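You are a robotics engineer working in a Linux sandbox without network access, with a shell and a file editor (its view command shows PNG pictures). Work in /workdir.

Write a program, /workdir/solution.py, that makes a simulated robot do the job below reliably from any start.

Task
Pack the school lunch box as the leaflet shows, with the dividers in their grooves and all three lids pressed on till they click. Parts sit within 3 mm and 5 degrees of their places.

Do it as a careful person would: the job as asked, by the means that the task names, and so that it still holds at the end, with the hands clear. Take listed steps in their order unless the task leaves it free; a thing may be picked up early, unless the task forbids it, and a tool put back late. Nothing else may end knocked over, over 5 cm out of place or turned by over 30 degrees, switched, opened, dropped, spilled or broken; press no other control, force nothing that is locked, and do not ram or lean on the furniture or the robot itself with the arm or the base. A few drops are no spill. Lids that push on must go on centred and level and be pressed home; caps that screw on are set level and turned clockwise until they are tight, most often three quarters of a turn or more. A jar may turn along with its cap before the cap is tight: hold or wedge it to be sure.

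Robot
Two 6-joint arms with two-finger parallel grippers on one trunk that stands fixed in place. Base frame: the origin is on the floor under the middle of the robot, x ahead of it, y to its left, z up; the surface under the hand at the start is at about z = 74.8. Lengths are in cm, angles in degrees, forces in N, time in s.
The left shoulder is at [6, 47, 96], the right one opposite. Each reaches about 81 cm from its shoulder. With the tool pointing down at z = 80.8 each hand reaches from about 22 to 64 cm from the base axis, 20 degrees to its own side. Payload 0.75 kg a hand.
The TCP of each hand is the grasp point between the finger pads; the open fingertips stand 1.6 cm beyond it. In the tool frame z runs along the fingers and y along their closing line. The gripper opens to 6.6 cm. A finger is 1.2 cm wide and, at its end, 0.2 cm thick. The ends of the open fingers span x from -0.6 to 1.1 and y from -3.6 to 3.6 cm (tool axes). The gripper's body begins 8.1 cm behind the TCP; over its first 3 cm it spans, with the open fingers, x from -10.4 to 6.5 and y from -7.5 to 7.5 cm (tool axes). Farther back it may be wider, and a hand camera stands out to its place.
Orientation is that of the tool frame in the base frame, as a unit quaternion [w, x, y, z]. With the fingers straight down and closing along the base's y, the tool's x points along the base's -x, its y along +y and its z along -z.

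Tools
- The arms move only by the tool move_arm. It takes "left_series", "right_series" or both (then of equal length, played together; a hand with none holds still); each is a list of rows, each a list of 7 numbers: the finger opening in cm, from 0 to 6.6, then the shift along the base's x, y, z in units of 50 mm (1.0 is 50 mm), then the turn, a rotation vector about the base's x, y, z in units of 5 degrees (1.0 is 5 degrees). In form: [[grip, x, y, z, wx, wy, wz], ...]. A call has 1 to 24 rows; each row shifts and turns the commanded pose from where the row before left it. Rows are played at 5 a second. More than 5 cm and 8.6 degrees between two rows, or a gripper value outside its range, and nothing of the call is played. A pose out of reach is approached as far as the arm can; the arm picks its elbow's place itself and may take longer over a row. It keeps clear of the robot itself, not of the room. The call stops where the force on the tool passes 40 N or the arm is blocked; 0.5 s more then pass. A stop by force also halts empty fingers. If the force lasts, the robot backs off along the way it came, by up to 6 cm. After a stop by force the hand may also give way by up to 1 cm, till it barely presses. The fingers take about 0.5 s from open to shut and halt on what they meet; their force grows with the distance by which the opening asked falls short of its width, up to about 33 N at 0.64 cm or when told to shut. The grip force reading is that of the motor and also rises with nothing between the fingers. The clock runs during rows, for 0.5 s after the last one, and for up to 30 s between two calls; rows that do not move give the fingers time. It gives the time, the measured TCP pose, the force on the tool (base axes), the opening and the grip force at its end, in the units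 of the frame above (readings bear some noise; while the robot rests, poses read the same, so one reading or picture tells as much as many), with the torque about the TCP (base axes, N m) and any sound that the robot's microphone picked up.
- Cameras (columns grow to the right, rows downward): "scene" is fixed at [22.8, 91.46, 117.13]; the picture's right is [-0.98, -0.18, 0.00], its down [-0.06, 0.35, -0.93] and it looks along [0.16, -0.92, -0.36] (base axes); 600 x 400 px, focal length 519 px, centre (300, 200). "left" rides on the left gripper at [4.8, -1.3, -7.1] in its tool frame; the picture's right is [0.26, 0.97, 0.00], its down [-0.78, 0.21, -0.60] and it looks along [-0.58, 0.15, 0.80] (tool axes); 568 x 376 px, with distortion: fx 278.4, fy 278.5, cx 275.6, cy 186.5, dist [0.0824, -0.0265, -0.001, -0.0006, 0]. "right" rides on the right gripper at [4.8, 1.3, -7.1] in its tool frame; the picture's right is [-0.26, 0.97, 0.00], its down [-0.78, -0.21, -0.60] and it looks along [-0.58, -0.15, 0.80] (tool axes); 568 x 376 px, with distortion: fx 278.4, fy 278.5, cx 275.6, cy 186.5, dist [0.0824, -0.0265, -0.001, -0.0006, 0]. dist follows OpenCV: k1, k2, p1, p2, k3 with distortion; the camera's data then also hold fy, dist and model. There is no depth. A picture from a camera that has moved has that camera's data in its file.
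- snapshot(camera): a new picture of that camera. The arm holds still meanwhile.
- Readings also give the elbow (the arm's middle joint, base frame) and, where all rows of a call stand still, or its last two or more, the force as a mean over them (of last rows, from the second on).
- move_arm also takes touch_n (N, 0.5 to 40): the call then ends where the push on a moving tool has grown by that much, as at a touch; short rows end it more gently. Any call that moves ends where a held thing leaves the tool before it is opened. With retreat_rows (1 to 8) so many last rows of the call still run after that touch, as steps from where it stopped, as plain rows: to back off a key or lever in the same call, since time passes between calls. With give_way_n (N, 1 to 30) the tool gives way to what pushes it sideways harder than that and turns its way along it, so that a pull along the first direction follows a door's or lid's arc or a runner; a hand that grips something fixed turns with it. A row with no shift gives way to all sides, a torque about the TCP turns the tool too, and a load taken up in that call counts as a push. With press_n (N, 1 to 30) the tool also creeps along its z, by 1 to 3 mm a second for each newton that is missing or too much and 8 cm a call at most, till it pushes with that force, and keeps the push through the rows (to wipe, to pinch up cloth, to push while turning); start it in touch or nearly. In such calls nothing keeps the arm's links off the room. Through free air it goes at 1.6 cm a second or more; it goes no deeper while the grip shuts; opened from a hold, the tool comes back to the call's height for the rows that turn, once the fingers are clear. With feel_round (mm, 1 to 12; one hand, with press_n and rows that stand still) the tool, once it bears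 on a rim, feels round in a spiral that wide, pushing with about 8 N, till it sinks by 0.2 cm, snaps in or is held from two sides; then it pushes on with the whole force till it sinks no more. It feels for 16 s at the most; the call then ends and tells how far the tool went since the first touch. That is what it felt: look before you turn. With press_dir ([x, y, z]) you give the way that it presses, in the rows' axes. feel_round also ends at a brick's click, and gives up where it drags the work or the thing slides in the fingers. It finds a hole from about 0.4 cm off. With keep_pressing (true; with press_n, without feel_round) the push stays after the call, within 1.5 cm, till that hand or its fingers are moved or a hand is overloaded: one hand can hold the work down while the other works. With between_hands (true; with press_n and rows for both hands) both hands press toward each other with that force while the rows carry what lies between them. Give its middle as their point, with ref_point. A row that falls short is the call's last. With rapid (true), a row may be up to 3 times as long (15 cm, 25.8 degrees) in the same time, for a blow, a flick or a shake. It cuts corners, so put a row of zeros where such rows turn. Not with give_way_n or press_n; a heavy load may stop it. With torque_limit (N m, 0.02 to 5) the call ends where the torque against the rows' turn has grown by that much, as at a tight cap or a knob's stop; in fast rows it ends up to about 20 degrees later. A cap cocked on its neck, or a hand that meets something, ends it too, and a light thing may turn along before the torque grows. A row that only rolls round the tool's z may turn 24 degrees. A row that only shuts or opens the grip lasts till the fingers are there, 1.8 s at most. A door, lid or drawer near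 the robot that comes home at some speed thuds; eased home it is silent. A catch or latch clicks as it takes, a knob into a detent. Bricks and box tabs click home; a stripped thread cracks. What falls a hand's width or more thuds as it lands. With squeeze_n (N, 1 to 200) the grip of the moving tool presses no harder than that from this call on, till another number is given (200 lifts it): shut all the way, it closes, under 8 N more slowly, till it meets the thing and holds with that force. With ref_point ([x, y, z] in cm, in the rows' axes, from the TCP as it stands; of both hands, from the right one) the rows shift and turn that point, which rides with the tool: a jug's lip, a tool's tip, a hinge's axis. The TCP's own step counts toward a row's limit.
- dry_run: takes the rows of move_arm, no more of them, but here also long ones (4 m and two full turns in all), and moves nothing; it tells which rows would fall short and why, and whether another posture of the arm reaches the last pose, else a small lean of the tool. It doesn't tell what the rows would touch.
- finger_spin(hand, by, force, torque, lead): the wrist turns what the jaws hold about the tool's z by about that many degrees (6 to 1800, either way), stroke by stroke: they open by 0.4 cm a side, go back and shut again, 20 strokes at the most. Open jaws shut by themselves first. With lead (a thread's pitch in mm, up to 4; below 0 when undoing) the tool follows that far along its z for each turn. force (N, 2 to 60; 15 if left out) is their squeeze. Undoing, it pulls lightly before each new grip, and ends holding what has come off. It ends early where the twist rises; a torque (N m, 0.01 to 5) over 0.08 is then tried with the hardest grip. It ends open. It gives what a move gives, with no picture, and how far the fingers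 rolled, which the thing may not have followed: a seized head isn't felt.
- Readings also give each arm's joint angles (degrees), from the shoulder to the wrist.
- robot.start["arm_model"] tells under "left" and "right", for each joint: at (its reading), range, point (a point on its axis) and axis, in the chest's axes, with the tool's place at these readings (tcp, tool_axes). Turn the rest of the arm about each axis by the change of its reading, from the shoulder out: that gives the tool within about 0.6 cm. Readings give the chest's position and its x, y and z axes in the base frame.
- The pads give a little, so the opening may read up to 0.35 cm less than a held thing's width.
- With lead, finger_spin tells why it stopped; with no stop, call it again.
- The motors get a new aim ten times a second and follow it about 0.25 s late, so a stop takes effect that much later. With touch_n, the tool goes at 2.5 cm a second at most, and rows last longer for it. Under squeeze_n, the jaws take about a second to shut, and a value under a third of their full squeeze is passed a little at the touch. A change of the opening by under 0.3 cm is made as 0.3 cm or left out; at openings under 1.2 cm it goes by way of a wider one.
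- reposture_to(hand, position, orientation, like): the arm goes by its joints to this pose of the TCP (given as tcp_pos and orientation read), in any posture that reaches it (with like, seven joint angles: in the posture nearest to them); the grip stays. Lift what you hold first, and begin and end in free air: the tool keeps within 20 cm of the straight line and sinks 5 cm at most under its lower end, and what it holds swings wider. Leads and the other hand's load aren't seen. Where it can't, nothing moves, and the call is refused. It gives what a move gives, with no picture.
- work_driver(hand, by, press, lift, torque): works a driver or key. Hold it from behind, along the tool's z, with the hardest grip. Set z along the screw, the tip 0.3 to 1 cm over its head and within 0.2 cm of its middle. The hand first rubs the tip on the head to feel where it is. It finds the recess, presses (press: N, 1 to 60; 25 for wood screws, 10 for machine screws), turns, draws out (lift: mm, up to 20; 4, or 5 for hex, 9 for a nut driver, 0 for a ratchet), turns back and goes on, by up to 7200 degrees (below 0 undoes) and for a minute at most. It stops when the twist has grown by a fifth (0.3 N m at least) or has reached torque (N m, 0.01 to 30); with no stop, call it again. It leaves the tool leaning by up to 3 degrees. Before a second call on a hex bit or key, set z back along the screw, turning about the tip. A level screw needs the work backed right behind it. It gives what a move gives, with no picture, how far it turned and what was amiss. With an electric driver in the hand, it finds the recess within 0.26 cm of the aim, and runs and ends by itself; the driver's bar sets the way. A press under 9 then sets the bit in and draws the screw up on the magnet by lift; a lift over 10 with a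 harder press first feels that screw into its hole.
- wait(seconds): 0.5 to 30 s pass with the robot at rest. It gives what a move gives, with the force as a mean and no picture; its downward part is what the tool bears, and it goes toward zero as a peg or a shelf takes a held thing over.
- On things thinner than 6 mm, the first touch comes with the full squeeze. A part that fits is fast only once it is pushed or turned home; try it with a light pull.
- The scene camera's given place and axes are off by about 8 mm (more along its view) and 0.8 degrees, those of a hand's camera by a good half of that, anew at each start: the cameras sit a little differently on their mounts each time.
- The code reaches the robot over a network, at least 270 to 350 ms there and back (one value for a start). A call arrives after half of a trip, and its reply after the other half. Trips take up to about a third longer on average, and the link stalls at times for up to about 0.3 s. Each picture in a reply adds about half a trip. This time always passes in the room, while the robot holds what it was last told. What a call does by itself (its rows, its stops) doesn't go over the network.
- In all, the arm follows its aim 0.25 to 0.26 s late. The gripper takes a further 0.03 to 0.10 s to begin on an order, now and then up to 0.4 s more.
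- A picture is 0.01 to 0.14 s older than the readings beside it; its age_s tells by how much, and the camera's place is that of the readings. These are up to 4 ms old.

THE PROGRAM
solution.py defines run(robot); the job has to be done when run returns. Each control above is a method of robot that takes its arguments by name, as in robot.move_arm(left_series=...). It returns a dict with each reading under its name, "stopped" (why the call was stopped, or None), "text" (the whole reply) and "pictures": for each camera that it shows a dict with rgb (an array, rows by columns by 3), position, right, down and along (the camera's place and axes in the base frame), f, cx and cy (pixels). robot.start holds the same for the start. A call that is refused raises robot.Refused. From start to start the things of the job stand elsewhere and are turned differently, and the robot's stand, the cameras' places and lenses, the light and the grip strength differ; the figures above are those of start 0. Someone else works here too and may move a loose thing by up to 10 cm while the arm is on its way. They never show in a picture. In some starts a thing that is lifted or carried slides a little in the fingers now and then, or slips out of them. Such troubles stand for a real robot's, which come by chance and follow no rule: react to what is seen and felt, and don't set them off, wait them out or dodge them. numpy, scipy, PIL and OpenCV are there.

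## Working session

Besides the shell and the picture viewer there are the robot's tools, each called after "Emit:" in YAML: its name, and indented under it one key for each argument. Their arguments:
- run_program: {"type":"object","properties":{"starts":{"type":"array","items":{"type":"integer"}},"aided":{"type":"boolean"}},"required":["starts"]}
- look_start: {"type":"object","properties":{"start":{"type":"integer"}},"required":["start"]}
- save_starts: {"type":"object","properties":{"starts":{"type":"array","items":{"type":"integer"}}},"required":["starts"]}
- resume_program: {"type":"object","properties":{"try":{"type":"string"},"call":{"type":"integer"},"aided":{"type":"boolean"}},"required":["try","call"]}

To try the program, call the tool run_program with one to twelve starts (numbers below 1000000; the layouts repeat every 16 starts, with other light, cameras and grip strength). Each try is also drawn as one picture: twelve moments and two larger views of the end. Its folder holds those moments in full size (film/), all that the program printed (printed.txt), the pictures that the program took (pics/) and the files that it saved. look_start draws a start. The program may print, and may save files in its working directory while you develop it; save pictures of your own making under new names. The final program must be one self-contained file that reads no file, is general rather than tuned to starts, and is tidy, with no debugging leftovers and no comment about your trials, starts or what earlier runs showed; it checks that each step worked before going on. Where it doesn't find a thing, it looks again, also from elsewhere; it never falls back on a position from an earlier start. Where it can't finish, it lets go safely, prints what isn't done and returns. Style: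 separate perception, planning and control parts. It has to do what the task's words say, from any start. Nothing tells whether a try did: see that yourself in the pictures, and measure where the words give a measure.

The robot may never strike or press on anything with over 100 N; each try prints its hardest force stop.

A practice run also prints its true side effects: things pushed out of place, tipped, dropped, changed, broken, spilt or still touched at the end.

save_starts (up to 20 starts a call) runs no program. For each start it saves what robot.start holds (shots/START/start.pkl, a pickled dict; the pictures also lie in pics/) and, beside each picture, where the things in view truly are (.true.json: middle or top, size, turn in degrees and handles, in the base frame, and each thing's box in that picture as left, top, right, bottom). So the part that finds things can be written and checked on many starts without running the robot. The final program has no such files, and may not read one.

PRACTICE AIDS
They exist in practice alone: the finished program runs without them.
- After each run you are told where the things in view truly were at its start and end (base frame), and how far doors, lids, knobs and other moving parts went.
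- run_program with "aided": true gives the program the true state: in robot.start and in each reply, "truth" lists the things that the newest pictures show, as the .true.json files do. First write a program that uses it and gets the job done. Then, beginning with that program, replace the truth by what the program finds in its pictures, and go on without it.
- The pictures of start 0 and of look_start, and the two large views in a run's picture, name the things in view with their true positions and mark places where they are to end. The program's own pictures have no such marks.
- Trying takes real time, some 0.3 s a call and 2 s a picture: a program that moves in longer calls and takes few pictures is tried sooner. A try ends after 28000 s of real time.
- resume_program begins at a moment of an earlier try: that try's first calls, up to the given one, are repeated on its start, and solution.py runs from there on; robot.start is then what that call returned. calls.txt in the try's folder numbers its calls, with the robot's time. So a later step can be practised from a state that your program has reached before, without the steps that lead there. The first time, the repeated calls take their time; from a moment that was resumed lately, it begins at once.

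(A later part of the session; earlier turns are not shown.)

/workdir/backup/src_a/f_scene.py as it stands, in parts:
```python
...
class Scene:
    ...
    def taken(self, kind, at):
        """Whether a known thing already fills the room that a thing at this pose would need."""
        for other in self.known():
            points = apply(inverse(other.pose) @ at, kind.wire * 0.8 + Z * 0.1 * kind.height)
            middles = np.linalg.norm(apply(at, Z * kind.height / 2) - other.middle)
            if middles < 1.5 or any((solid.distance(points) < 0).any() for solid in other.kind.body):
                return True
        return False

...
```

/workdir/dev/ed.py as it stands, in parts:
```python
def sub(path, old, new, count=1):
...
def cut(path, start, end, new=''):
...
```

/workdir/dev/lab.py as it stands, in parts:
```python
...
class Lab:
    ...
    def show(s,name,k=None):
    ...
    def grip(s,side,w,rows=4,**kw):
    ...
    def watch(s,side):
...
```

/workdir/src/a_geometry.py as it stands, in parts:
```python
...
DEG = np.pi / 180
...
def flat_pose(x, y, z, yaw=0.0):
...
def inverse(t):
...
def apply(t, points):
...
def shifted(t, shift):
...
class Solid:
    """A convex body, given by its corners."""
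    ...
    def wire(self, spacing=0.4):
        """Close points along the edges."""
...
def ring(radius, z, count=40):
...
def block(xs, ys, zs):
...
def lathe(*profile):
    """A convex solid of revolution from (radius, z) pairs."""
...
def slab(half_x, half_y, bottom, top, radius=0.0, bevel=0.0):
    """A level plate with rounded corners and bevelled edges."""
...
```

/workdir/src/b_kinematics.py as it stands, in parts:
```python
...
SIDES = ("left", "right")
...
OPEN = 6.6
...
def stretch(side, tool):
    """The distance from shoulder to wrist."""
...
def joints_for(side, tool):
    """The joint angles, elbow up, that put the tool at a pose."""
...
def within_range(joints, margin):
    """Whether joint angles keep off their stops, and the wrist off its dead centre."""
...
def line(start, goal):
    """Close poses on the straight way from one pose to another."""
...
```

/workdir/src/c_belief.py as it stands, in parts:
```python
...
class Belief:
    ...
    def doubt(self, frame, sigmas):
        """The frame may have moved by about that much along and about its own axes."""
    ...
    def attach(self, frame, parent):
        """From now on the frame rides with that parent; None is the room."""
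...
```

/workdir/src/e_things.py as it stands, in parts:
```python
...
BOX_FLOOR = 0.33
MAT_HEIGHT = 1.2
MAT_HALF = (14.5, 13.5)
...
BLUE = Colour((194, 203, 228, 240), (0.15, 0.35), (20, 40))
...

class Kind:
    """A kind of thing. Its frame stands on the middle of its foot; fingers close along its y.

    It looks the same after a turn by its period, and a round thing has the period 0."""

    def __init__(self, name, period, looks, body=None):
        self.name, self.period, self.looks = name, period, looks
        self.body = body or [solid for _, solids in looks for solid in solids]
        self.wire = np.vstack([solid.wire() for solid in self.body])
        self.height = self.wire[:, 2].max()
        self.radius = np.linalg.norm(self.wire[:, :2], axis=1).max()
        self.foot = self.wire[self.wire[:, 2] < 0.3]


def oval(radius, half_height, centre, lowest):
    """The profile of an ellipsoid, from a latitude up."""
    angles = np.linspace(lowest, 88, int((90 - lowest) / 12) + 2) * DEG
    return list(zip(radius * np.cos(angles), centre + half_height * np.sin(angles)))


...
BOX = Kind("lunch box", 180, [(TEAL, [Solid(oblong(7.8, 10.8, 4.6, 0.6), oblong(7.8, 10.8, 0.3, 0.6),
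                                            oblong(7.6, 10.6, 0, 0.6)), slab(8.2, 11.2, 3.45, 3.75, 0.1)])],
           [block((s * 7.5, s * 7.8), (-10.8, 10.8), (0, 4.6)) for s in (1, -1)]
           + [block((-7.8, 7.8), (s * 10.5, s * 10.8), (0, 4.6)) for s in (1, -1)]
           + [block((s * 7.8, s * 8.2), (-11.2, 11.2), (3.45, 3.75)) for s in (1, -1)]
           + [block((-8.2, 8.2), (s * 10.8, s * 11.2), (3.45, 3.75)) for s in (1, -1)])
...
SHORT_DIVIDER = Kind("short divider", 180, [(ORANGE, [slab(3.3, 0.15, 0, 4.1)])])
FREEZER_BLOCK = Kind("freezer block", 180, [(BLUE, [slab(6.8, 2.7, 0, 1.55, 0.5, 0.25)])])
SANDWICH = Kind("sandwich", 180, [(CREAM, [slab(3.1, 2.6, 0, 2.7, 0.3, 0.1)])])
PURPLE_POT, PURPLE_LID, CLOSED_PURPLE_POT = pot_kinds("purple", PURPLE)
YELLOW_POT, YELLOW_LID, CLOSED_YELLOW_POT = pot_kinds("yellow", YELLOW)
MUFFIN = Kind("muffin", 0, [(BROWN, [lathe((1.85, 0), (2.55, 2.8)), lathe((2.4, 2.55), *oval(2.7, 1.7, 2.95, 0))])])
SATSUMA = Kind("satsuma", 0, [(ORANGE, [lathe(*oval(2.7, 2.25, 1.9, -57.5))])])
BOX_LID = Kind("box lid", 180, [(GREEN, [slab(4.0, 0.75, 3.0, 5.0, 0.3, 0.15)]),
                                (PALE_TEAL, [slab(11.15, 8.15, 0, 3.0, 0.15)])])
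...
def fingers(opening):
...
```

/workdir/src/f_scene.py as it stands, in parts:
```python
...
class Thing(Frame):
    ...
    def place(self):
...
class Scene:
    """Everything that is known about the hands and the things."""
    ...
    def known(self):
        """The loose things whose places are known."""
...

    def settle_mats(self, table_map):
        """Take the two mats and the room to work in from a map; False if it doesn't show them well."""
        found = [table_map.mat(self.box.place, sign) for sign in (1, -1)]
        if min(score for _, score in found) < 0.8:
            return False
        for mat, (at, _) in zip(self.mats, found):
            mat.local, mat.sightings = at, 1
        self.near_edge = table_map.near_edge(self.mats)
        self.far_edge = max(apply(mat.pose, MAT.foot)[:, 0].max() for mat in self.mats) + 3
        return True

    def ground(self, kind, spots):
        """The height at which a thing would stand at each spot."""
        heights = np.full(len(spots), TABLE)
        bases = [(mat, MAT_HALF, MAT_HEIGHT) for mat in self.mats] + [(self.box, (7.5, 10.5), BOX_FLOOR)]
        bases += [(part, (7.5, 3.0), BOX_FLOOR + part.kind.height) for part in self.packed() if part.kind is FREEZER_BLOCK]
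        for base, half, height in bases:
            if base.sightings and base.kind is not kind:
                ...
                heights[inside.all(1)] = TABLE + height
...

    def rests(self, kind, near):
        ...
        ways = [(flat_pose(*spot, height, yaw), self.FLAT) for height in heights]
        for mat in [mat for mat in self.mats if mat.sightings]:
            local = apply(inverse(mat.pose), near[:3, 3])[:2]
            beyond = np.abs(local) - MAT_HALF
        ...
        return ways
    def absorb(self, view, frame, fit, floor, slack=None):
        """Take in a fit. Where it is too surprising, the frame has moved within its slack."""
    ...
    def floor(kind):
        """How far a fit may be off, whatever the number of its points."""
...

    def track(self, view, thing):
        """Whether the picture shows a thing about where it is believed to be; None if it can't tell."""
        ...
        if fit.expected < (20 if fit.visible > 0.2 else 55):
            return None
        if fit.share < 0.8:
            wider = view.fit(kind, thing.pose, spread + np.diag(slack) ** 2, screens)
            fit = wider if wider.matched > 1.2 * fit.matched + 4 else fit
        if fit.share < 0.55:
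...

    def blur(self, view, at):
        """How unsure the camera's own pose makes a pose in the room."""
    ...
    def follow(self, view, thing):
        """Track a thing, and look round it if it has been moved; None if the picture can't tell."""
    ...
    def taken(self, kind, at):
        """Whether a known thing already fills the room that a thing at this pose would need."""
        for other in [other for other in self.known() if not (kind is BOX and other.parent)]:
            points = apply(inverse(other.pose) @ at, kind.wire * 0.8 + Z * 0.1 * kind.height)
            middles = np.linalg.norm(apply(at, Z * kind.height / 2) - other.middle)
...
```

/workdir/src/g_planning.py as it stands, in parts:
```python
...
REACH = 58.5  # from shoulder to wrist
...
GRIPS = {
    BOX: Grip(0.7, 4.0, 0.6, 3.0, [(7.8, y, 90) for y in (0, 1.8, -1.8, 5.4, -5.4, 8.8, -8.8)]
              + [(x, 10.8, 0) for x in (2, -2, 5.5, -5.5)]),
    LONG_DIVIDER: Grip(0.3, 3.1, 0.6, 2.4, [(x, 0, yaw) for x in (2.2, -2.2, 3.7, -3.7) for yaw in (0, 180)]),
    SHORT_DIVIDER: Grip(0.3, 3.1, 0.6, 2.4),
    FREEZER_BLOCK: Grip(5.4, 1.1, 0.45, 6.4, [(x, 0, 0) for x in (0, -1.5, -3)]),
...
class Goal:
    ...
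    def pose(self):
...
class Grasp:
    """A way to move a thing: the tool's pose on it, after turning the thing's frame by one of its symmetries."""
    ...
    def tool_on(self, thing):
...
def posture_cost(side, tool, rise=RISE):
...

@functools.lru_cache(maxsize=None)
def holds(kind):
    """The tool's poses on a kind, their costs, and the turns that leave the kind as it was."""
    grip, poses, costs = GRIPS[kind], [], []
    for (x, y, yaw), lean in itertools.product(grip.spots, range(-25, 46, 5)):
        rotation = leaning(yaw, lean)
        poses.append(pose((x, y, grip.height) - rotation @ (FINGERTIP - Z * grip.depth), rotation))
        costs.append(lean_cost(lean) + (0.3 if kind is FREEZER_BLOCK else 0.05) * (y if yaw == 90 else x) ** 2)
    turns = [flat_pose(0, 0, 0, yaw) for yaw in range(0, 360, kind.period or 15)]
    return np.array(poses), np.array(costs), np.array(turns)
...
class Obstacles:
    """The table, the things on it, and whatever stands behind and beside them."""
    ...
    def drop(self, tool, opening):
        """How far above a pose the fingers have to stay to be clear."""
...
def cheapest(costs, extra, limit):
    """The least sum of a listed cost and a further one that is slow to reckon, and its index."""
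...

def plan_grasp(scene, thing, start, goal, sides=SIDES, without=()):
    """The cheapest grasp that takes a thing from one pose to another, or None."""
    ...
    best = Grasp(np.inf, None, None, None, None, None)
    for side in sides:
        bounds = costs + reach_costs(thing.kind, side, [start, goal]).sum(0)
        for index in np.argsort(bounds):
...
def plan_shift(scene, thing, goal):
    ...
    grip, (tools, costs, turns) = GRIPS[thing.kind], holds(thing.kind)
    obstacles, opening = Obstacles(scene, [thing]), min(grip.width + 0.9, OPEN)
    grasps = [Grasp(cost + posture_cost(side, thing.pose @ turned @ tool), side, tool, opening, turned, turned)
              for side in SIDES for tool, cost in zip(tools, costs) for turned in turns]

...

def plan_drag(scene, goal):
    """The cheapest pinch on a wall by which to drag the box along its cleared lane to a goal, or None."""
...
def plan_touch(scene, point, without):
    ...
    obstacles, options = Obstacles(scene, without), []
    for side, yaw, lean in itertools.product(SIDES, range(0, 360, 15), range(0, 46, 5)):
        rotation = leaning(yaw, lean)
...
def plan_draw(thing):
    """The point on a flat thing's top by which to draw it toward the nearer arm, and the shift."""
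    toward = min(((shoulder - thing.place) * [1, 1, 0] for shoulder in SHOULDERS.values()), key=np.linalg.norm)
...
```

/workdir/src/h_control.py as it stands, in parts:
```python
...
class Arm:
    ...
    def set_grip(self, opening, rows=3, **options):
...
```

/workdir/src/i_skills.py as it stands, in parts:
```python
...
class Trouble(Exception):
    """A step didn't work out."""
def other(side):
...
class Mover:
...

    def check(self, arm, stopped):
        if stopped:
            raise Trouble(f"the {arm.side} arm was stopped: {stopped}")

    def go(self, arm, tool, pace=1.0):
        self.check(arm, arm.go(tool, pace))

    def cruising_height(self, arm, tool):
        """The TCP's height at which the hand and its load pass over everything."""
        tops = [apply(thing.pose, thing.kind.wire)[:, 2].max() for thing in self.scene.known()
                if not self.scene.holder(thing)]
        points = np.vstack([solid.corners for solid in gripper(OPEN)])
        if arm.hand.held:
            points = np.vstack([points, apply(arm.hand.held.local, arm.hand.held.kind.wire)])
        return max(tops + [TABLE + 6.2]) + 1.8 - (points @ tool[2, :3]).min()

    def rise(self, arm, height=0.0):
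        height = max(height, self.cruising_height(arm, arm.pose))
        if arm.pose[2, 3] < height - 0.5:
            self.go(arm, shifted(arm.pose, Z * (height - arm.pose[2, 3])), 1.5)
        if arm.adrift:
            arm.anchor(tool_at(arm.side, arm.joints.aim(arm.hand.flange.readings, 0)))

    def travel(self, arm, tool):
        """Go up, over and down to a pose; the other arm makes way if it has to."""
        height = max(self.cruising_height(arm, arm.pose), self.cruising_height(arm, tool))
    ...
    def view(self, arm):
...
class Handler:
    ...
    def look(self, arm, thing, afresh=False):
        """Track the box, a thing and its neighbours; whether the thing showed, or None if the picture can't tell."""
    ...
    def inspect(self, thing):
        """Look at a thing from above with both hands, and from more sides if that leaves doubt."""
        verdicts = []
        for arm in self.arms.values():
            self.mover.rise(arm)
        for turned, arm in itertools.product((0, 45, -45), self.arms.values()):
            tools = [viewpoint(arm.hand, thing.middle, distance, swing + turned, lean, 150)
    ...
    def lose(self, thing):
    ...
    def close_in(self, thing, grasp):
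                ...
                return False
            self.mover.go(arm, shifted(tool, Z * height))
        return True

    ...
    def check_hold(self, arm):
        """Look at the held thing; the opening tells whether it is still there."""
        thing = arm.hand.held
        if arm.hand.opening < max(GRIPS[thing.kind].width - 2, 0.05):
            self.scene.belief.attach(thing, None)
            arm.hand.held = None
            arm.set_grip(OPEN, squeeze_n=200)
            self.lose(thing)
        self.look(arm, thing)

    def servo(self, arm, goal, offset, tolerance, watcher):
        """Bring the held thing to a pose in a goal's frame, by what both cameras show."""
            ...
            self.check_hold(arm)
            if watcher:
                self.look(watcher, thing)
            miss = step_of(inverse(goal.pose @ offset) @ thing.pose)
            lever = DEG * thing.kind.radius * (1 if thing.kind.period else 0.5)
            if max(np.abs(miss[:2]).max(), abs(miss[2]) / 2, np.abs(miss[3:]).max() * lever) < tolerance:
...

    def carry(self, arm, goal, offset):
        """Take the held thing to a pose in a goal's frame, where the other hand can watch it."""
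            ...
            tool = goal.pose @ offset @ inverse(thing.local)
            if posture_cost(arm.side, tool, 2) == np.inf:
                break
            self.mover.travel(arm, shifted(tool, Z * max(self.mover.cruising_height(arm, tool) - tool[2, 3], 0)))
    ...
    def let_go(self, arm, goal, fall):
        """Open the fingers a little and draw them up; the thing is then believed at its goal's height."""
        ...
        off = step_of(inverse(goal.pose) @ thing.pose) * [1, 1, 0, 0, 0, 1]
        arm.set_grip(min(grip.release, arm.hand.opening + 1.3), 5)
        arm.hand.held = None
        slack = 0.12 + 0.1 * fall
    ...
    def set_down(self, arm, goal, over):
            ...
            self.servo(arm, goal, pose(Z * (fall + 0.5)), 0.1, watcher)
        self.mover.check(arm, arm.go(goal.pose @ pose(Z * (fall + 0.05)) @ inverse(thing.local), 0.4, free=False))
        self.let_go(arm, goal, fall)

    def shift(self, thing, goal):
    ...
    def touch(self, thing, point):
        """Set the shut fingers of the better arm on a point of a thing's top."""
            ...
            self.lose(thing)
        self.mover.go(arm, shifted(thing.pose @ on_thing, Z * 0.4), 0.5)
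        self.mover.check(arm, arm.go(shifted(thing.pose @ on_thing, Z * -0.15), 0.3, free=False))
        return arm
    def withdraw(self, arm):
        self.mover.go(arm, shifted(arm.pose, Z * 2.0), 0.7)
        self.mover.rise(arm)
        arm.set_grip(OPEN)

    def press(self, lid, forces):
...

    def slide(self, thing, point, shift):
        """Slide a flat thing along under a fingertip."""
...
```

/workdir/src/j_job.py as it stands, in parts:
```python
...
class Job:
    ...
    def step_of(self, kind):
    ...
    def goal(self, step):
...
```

View /workdir/tmp/a.png

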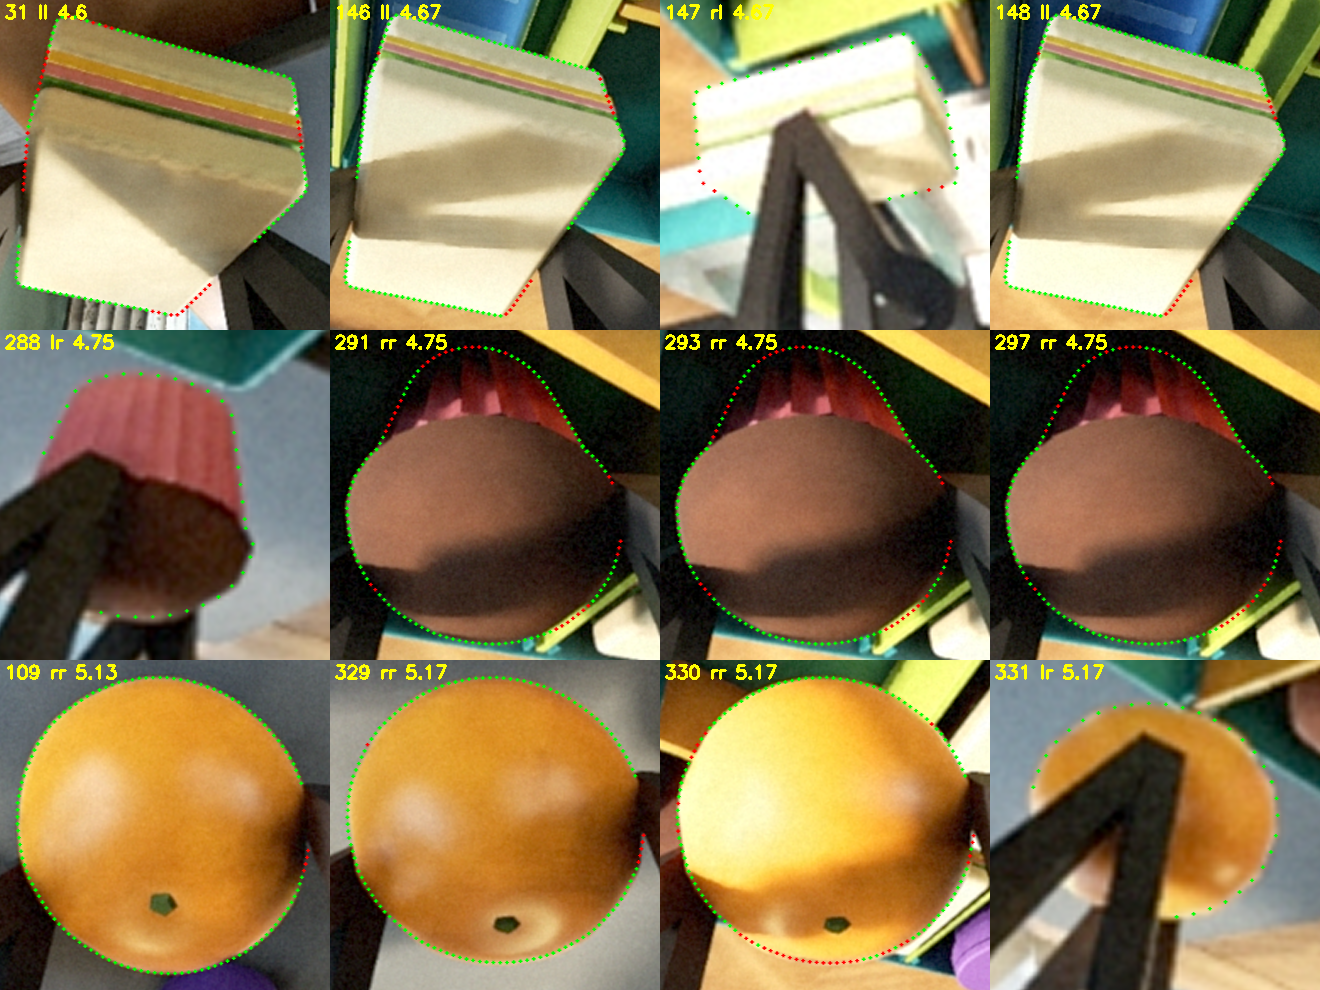

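```bash
cd /workdir && grep -h "left the tool" runs/011_start*/notes.txt | cut -c1-260 | head -4; grep -B6 -A8 -m1 "left the tool" runs/011_start1/notes.txt | cut -c1-170; cat dev/stub.py
```

```text
 188   682   REPLY stopped in row 6 (right hand): the held thing left the tool; the commanded pose is now the measured one
 188   682  !! set_down Trouble('the right arm was stopped: stopped in row 6 (right hand): the held thing left the tool; the commanded pose is now the measured one')
 188   682 !! move_to Trouble('the right arm was stopped: stopped in row 6 (right hand): the held thing left the tool; the commanded pose is now the measured one')
 188   682 PRINT Going on after a mishap: the right arm was stopped: stopped in row 6 (right hand): the held thing left the tool; the commanded pose is now the measured one.
 181   661 move_to freezer block P[ 38.5 -11.   76. ] <right c7.8 at[-1.69  0.  ] y0 l30 t0,180>
 181   661  take freezer block <right c7.8 at[-1.69  0.  ] y0 l30 t0,180>
 186   676     grip right 0 -> 5.32 33.4
 187   678     go right err [-0.12 -0.15 -0.75] [23.5, 9.7, -4.7]
 187   678     #113 r freezer block True 130/131 v0.49 true [ 19.04 -21.04   3.3 ] foot 2.4 y1 t1 est [ 19.04 -21.31   3.39] y88.9 t1.0
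 187   678  set_down right goal[ 38.5 -11.   76. ] 2.0
 188   682   REPLY stopped in row 6 (right hand): the held thing left the tool; the commanded pose is now the measured one
 188   682     go right err [-0.07 -0.12 -0.44] [-8.7, -3.7, -0.2]
 188   682  !! set_down Trouble('the right arm was stopped: stopped in row 6 (right hand): the held thing left the tool; the commanded pose is now the measured one')
 188   682 !! move_to Trouble('the right arm was stopped: stopped in row 6 (right hand): the held thing left the tool; the commanded pose is now the measured one')
 188   682 PRINT Going on after a mishap: the right arm was stopped: stopped in row 6 (right hand): the held thing left the tool; the commanded pose is now the measured o
 188   682 put_back right
 188   682  set_down right goal[ 57.57 -10.19  76.  ] 2.0
 188   682   anchor P[ 56.7  -12.32  86.46]
 192   689  !! set_down Trouble("the freezer block isn't where it should be")
exec(open('/workdir/dev/an.py').read())
import re,ast,time
NAMES={'lunch box':'teal lunch box','sandwich':'sandwich quarter','purple pot':'purple snack pot','yellow pot':'yellow snack pot','muffin':'chocolate muffin','box lid':'lunch box lid'}
def layouts():
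    out={}
    for l in open('/workdir/truths.txt'):
        m=re.match(r'== start (\d+)',l)
        if m: cur=out[int(m[1])]=[]; continue
        m=re.match(r'\s+(.*?)\s+(\[.*?\]) (\[.*?\]) (\S+) (\S+)',l)
        if m: cur.append((m[1],ast.literal_eval(m[2]),ast.literal_eval(m[3]),float(m[4]),float(m[5])))
    return out
class R: 
    start=pickle.load(open('/workdir/shots/0/start.pkl','rb')); Refused=KeyError
def make(n,lay):
    job=Job(R); sc=job.scene; lay=list(lay)
    b=[t for t in lay if t[0]=='teal lunch box'][0]; bx,by=b[1][:2]
    for m,name,dy in zip(sc.mats,('white draining board','grey snack board'),(30,-30)):
        t=[t for t in lay if t[0]==name]
        m.local=flat_pose(*t[0][1][:2],TABLE,t[0][3]+90) if t else flat_pose(bx,by+dy,TABLE); m.sightings=1
        if not t and dy>0:
            l=[t for t in lay if t[0]=='lunch box lid']
            if l: m.local=flat_pose(*l[0][1][:2],TABLE,wrap(l[0][3]+90,180))@flat_pose(-5.2,0,0)
    sc.near_edge=bx-19.7; sc.far_edge=bx+17.5
    for th in sc.things:
        t=[t for t in lay if t[0]==NAMES.get(th.kind.name,th.kind.name)]
        if not t: print('  missing',th.kind.name); continue
        t=t[0]; lay.remove(t); yaw=t[3]+(0 if th.kind is BOX_LID else 90)
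        if th.kind is LONG_DIVIDER: yaw=t[3]-90
        P=flat_pose(*t[1][:2],t[1][2]-t[2][2]/2,yaw)
        if t[4]>3:
            c=[r for r,s in sc.rests(th.kind,P) if s is Scene.LEANING]
            if c: P=c[0]
        th.local=P; th.sightings=3
    H=job.handler; log=[]
    def g(gr): y,l=yaw_and_lean(gr.hold); return f'{gr.side[0]}{gr.cost:.0f}/l{-l[1]:.0f}'
    def take(thing,grasp,lift=2):
        hand=sc.hands[grasp.side]; hand.held=thing; log.append(f'{thing.kind.name}:{g(grasp)}'); return True
    def set_down(arm,goal,over=0):
        t=arm.hand.held; arm.hand.held=None; t.parent,t.local=goal.base,goal.local
        if not goal.base: log[-1]+=f'->ASIDE{goal.pose[:2,3]}'
    def drag(goal): log.append(f'DRAG{goal[:2,3]} {g(plan_drag(sc,goal))}'); sc.box.local=goal
    def press(lid,f): job.mover.arms['left'].clicks+=1; assert plan_touch(sc,apply(lid.pose,Z*lid.kind.height),[lid])
    def slide(thing,point,shift):
        p=apply(thing.pose,point); assert plan_touch(sc,p,[thing]); d=p+shift-(thing.place+0.35*shift); d[2]=0; d/=np.linalg.norm(d)
        thing.local=flat_pose(*(p+shift-d*abs(point[0]))[:2],thing.place[2],np.arctan2(d[1],d[0])/DEG); log.append(f'SLIDE{thing.place[:2]}')
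    H.take,H.set_down,H.slot_in,H.drag,H.press,H.slide=take,set_down,set_down,drag,press,slide
    H.inspect=lambda t:None; job.surveyor.begin=lambda:None
    job.surveyor.look_around=lambda *a:False
    return job,log
if __name__=='__main__':
    L=layouts()
    for n in map(int,sys.argv[1:]):
        job,log=make(n,L[n]); t=time.time(); Job.MOVES=10
        try: job.work()
        except Trouble as e: log.append(f'FAIL {e}')
        print(n,f'{time.time()-t:.0f}s',' | '.join(log).replace('divider','d').replace('sandwich','sw').replace('purple','P').replace('yellow','Y'),flush=True)
```

```bash
cd /workdir && cp -r src backup/src_c && python3 - <<'EOF'
import sys; sys.path.insert(0,'dev')
from ed import *
# ---- appearances
sub('e_','''

class Kind:
    """A kind of thing. Its frame stands on the middle of its foot; fingers close along its y.

    It looks the same after a turn by its period, and a round thing has the period 0."""

    def __init__(self, name, period, looks, body=None):
        self.name, self.period, self.looks = name, period, looks
        self.body = body or [solid for _, solids in looks for solid in solids]
''','''

def pale_on_blue(hsv):
    """A soft test for thin marks that are paler than the blue round them."""
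    white = hsv[..., 2] * (1 - hsv[..., 1])
    ground = cv2.morphologyEx(white, cv2.MORPH_OPEN, np.ones((9, 9)))
    return np.interp((white - ground) / (ground + 10), [0.1, 0.3], [0, 1]) * BLUE(hsv)


class Kind:
    """A kind of thing. Its frame stands on the middle of its foot; fingers close along its y.

    It looks the same after a turn by its period, and a round thing has the period 0.
    In the shade of the box other parts of it may be better to go by."""

    def __init__(self, name, period, looks, body=None, in_shade=None, soft=False):
        self.name, self.period, self.looks, self.soft = name, period, looks, soft
        self.body = body or [solid for _, solids in looks for solid in solids]
        self.shaded = Kind(name, period, in_shade, self.body) if in_shade else self
''')
sub('e_','''def oval(radius''','''@functools.lru_cache(maxsize=None)
def squashed(kind, millimetres):
    """A soft kind as it looks between the fingers."""
    scale = np.array([1, min(millimetres / 20 / kind.wire[:, 1].max(), 1), 1])
    return Kind(kind.name, kind.period, [(colour, [Solid(solid.corners * scale) for solid in solids])
                                         for colour, solids in kind.looks])


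def oval(radius''')
sub('e_','''[(BLUE, [slab(6.8, 2.7, 0, 1.55, 0.5, 0.25)])])''','''[(BLUE, [slab(6.8, 2.7, 0, 1.55, 0.5, 0.25)])], in_shade=[
    (pale_on_blue, [block((x - 0.18, x + 0.18), (-2, 2), (1.55, 1.6)) for x in 1.3 * np.arange(-4, 5)]),
    (BLUE, [slab(6.8, 2.7, 1.05, 1.55, 0.5, 0.24)])])''')
sub('e_','''2.7, 0.3, 0.1)])])''','''2.7, 0.3, 0.1)])], soft=True)''')
sub('e_','''lathe((2.4, 2.55), *oval(2.7, 1.7, 2.95, 0))])])''','''lathe((2.4, 2.55), *oval(2.7, 1.7, 2.95, 0))])],
              soft=True)''')
sub('e_','''-57.5))])])''','''-57.5))])], soft=True)''')
cut('f_','    def track(self, view, thing):','    def blur(self','''    def appearance(self, thing):
        holder = self.holder(thing)
        if holder and thing.kind.soft:
            return squashed(thing.kind, int(holder.opening * 10 + 1))
        return thing.kind.shaded if thing.parent and not holder else thing.kind

    def track(self, view, thing):
        """Whether the picture shows a thing about where it is believed to be; None if it can't tell."""
        screens, kind = view.screens(thing), self.appearance(thing)
        slacks = [self.IN_GRIP] if self.holder(thing) else [self.FLAT] + [self.LEANING] * bool(thing.parent)
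        spread = self.belief.spread(thing, view.camera) + np.diag([0.06, 0.06, 0.06, 0.3, 0.3, 0.3]) ** 2
        fit, needed = view.fit(kind, thing.pose, spread, screens), slacks[0]
        if fit.expected < (20 if fit.visible > 0.2 else 55):
            return None
        for slack, enough in zip(slacks, (0.8, 0.6)):
            if fit.share < enough:
                wider = view.fit(kind, thing.pose, spread + np.diag(slack) ** 2, screens)
                if wider.matched > fit.matched / enough + 4:
                    fit, needed = wider, slack
        if fit.share < 0.55:
            return False if fit.visible > 0.45 and fit.share < 0.45 else None
        self.absorb(view, thing, fit, self.floor(kind), needed)
        thing.sightings += 1
        return True

''')
sub('f_','''    def settle_mats(''','''    def free_sides(self):
        return [side for side, hand in self.hands.items() if not hand.held]

    def settle_mats(''')
sub('f_','''(7.5, 10.5), BOX_FLOOR)]''','''(7.5, 10.5), BOX.height if kind is BOX_LID else BOX_FLOOR)]''')
sub('f_','''        bases = [(mat, MAT_HALF, MAT_HEIGHT) for mat in self.mats] + [(self.box, (7.5, 10.5), BOX.height if kind is BOX_LID else BOX_FLOOR)]
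''','''        bases = [(mat, MAT_HALF, MAT_HEIGHT) for mat in self.mats]
        bases += [(self.box, (7.5, 10.5), BOX.height if kind is BOX_LID else BOX_FLOOR)]
''')
sub('f_','''        for mat in [mat for mat in self.mats if mat.sightings]:
            local''','''        if kind is not BOX and np.linalg.norm(spot - self.box.place[:2]) < 11:
            ways += [(flat_pose(*spot, max(heights), yaw), self.LEANING)]
        for mat in [mat for mat in self.mats if mat.sightings]:
            local''')
sub('f_','''        for other in [other for other in self.known() if not (kind is BOX and other.parent)]:
''','''        for other in self.known():
            if kind is BOX and other.parent or kind is BOX_LID and (other.parent or other is self.box):
                continue
''')
# ---- planning
sub('g_','def plan_grasp(scene, thing, start, goal, sides=SIDES, without=()):','def plan_grasp(scene, thing, start, goal, without=()):')
sub('g_','    for side in sides:\n','    for side in scene.free_sides():\n')
cut('g_','    obstacles, opening = Obstacles(scene, [thing]), min(grip.width + 0.9, OPEN)','def plan_drag','''    obstacles = Obstacles(scene, [thing])
    grasps = [Grasp(cost + posture_cost(side, thing.pose @ turned @ tool) + tightness, side, tool,
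                    min(grip.width + play, OPEN), turned, turned)
              for side in scene.free_sides() for tool, cost in zip(tools, costs) for turned in turns
              for play, tightness in ((0.9, 0), (0.55, 2), (0.25, 6))]

    def height(grasp):
        return max(obstacles.drop(grasp.tool_on(thing), grasp.opening),
                   obstacles.drop(goal @ grasp.last_turn @ grasp.hold, min(grip.release, grasp.opening)))

    _, index = cheapest([grasp.cost for grasp in grasps], lambda k: np.interp(
        height(grasps[k]), [0, grip.spare + 0.01], [0, 3], right=np.inf), np.inf)
    if index is None:
        return None
    grasps[index].hold = shifted(grasps[index].hold, Z * height(grasps[index]))
    return grasps[index]


''')
sub('g_','''              for side in SIDES for tool, cost in zip(tools, costs) for turned in turns]''','''              for side in scene.free_sides() for tool, cost in zip(tools, costs) for turned in turns]''')
sub('g_','itertools.product(SIDES, range(0, 360, 15), range(0, 46, 5))','itertools.product(scene.free_sides(), range(0, 360, 15), range(0, 46, 5))')
sub('g_','''@functools.lru_cache(maxsize=None)
def holds(kind):''','''def within_reach(side, tool):
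    """Whether an arm can get to a pose at all, without the margins that a plan keeps."""
    return stretch(side, shifted(tool, Z * 4)) < REACH + 1.4 and within_range(joints_for(side, tool), 5)


@functools.lru_cache(maxsize=None)
def holds(kind):''')
# ---- skills
cut('i_','    def check(self, arm, stopped):','    def cruising_height','''    def check(self, arm, stopped):
        if stopped and "left the tool" in stopped and arm.hand.held:
            self.miss_load(arm)
        if stopped:
            raise Trouble(f"the {arm.side} arm was stopped ({stopped})")

    def miss_load(self, arm):
        """The held thing is gone: it will have to be looked for."""
        thing, arm.hand.held = arm.hand.held, None
        self.scene.belief.attach(thing, None)
        thing.sightings = 0
        raise Trouble(f"the {thing.kind.name} slipped out of the fingers")

    def go(self, arm, tool, pace=1.0):
        self.check(arm, arm.go(tool, pace))

    def arrive(self, arm, tool, pace, free=True):
        """Go to a pose, and again while the readings tell that the soft joints fell short of it."""
        for _ in range(4):
            self.check(arm, arm.go(tool, pace, free=free))
            miss = (arm.pose - tool)[:3, 3]
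            if np.linalg.norm(miss[:2]) < 0.12 and abs(miss[2]) < (0.2 if free else 0.4):
                return

''')
sub('i_','''        for arm in self.arms.values():
            self.mover.rise(arm)
        for turned''','''        for arm in self.arms.values():
            self.mover.make_ready(arm)
        for turned''')
sub('i_','''    def travel(self, arm, tool):''','''    def make_ready(self, arm):
        """Lift a hand clear and, if it is empty, open it so that its camera sees well."""
        self.rise(arm)
        if not arm.hand.held and arm.grip < OPEN:
            arm.set_grip(OPEN, squeeze_n=200)

    def travel(self, arm, tool):''')
sub('i_','''            return None
        self.travel(arm, tool)
        return self.view(arm)''','''            return None
        self.make_ready(arm)
        self.travel(arm, tool)
        return self.view(arm)''')
sub('i_','''            self.mover.go(arm, shifted(tool, Z * height))
        return True''','''            self.mover.arrive(arm, shifted(tool, Z * height), 1.0)
        return True''')
sub('i_','''        if arm.hand.opening < max(GRIPS[thing.kind].width - 2, 0.05):
            self.scene.belief.attach(thing, None)
            arm.hand.held = None
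            arm.set_grip(OPEN, squeeze_n=200)
            self.lose(thing)
''','''        if arm.hand.opening < max(GRIPS[thing.kind].width - 2, 0.05):
            self.mover.miss_load(arm)
''')
cut('i_','    def servo(self','    def carry(','''    def watch(self, arm, watcher):
        self.check_hold(arm)
        if watcher:
            self.look(watcher, arm.hand.held)

    def servo(self, arm, goal, offset, tolerance, watcher):
        """Bring the held thing to a pose in a goal's frame, by what both cameras show."""
        thing = arm.hand.held
        lever = DEG * thing.kind.radius * (1 if thing.kind.period else 0.5)
        for attempt in range(7):
            self.watch(arm, watcher)
            miss = step_of(inverse(goal.pose @ offset) @ thing.pose)
            if max(np.abs(miss[:2]).max(), abs(miss[2]) / 2, np.abs(miss[3:]).max() * lever) < tolerance * 1.15 ** attempt:
                return
            if np.linalg.norm(miss[:2]) > 1.5:
                break
            self.mover.go(arm, goal.pose @ offset @ inverse(thing.local), 0.5)
        raise Trouble(f"the {thing.kind.name} can't be lined up with its place")

''')
sub('i_','if posture_cost(arm.side, tool, 2) == np.inf:\n                break','if not within_reach(arm.side, tool):\n                break')
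sub('i_','''        self.mover.check(arm, arm.go(goal.pose @ pose(Z * (fall + 0.05)) @ inverse(thing.local), 0.4, free=False))
        self.let_go(arm, goal, fall)
''','''        self.mover.arrive(arm, goal.pose @ pose(Z * (fall + 0.05)) @ inverse(thing.local), 0.4, free=False)
        if goal.base and thing.kind is BOX_LID:
            self.seat(arm, goal, watcher)
        self.let_go(arm, goal, fall)

    def seat(self, arm, goal, watcher):
        """See that the held lid has gone over the rim all round; if it rides on the rim, work it about a little."""
        lid, round_about = arm.hand.held, ring(0.3, -0.25, 10)
        for _ in range(2):
            self.scene.belief.doubt(self.scene.box, [0.1, 0.1, 0, 0, 0, 0.3])
            self.scene.belief.doubt(lid, [0, 0, 0.05, 0, 0.7, 0])
            self.watch(arm, watcher)
            _, height, _, tilt = goal.miss(lid)
            if height + 8 * tilt * DEG < 0.5:
                return
            tools = [goal.pose @ pose(shift) @ inverse(lid.local) for shift in [*round_about, round_about[0], Z * -0.1]]
            self.mover.check(arm, arm.follow([arm.pose] + tools, 0.12, False))
        raise Trouble(f"the {lid.kind.name} rides on the rim")
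''')
sub('i_','''        if watcher:
            self.look(watcher, thing)
        self.check_hold(arm)
        miss =''','''        self.watch(arm, watcher)
        miss =''')
sub('i_','''        arm.set_grip(min(grip.release, arm.hand.opening + 1.3), 5)
''','''        arm.set_grip(min(grip.release, arm.hand.opening + 1.3), 5)
''')
cut('i_','    def slide(self',None,'''    def slide(self, thing, point, goal, tolerance):
        """Slide a flat thing along under a fingertip on a point of it, till that point is seen over a goal."""
        arm = self.touch(thing, point)
        tool, stopped = shifted(arm.pose, Z * -0.25), None
        for _ in range(6):
            shift, before = (goal.pose[:3, 3] - apply(thing.pose, point)) * [1, 1, 0], arm.pose
            if stopped or np.linalg.norm(shift) < tolerance:
                break
            stopped = arm.follow(line(tool, shifted(tool, shift)), 0.6, False)
            tool, moved = shifted(tool, shift), (arm.pose - before)[:3, 3] * [1, 1, 0]
            thing.local = shifted(thing.local, moved @ (thing.parent.pose[:3, :3] if thing.parent else np.eye(3)))
            self.scene.belief.doubt(thing, Scene.FLAT * [1, 1, 0, 0, 0, 1] * min(0.3 + np.linalg.norm(shift) / 3, 2))
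            self.look(arm, thing)
        self.scene.belief.doubt(thing, [0.2, 0.2, 0, 0, 0, 1])
        self.withdraw(arm)
        self.mover.check(arm, stopped)
        self.inspect(thing)
''')
sub('i_','''        self.mover.go(arm, shifted(thing.pose @ on_thing, Z * 0.4), 0.5)
''','''        self.mover.arrive(arm, shifted(thing.pose @ on_thing, Z * 0.4), 0.5)
''')
sub('i_','''        self.mover.go(arm, shifted(arm.pose, Z * 2.0), 0.7)
        self.mover.rise(arm)
        arm.set_grip(OPEN)
''','''        self.mover.go(arm, shifted(arm.pose, Z * 2.0), 0.7)
        self.mover.make_ready(arm)
''')
sub('g_','''    """The point on a flat thing's top by which to draw it toward the nearer arm, and the shift."""''','''    """The point on a flat thing's top by which to draw it toward the nearer arm, and how far."""''')
EOF
sed -n 1,30p src/j_job.py >/dev/null
```

```text
(no output)
```

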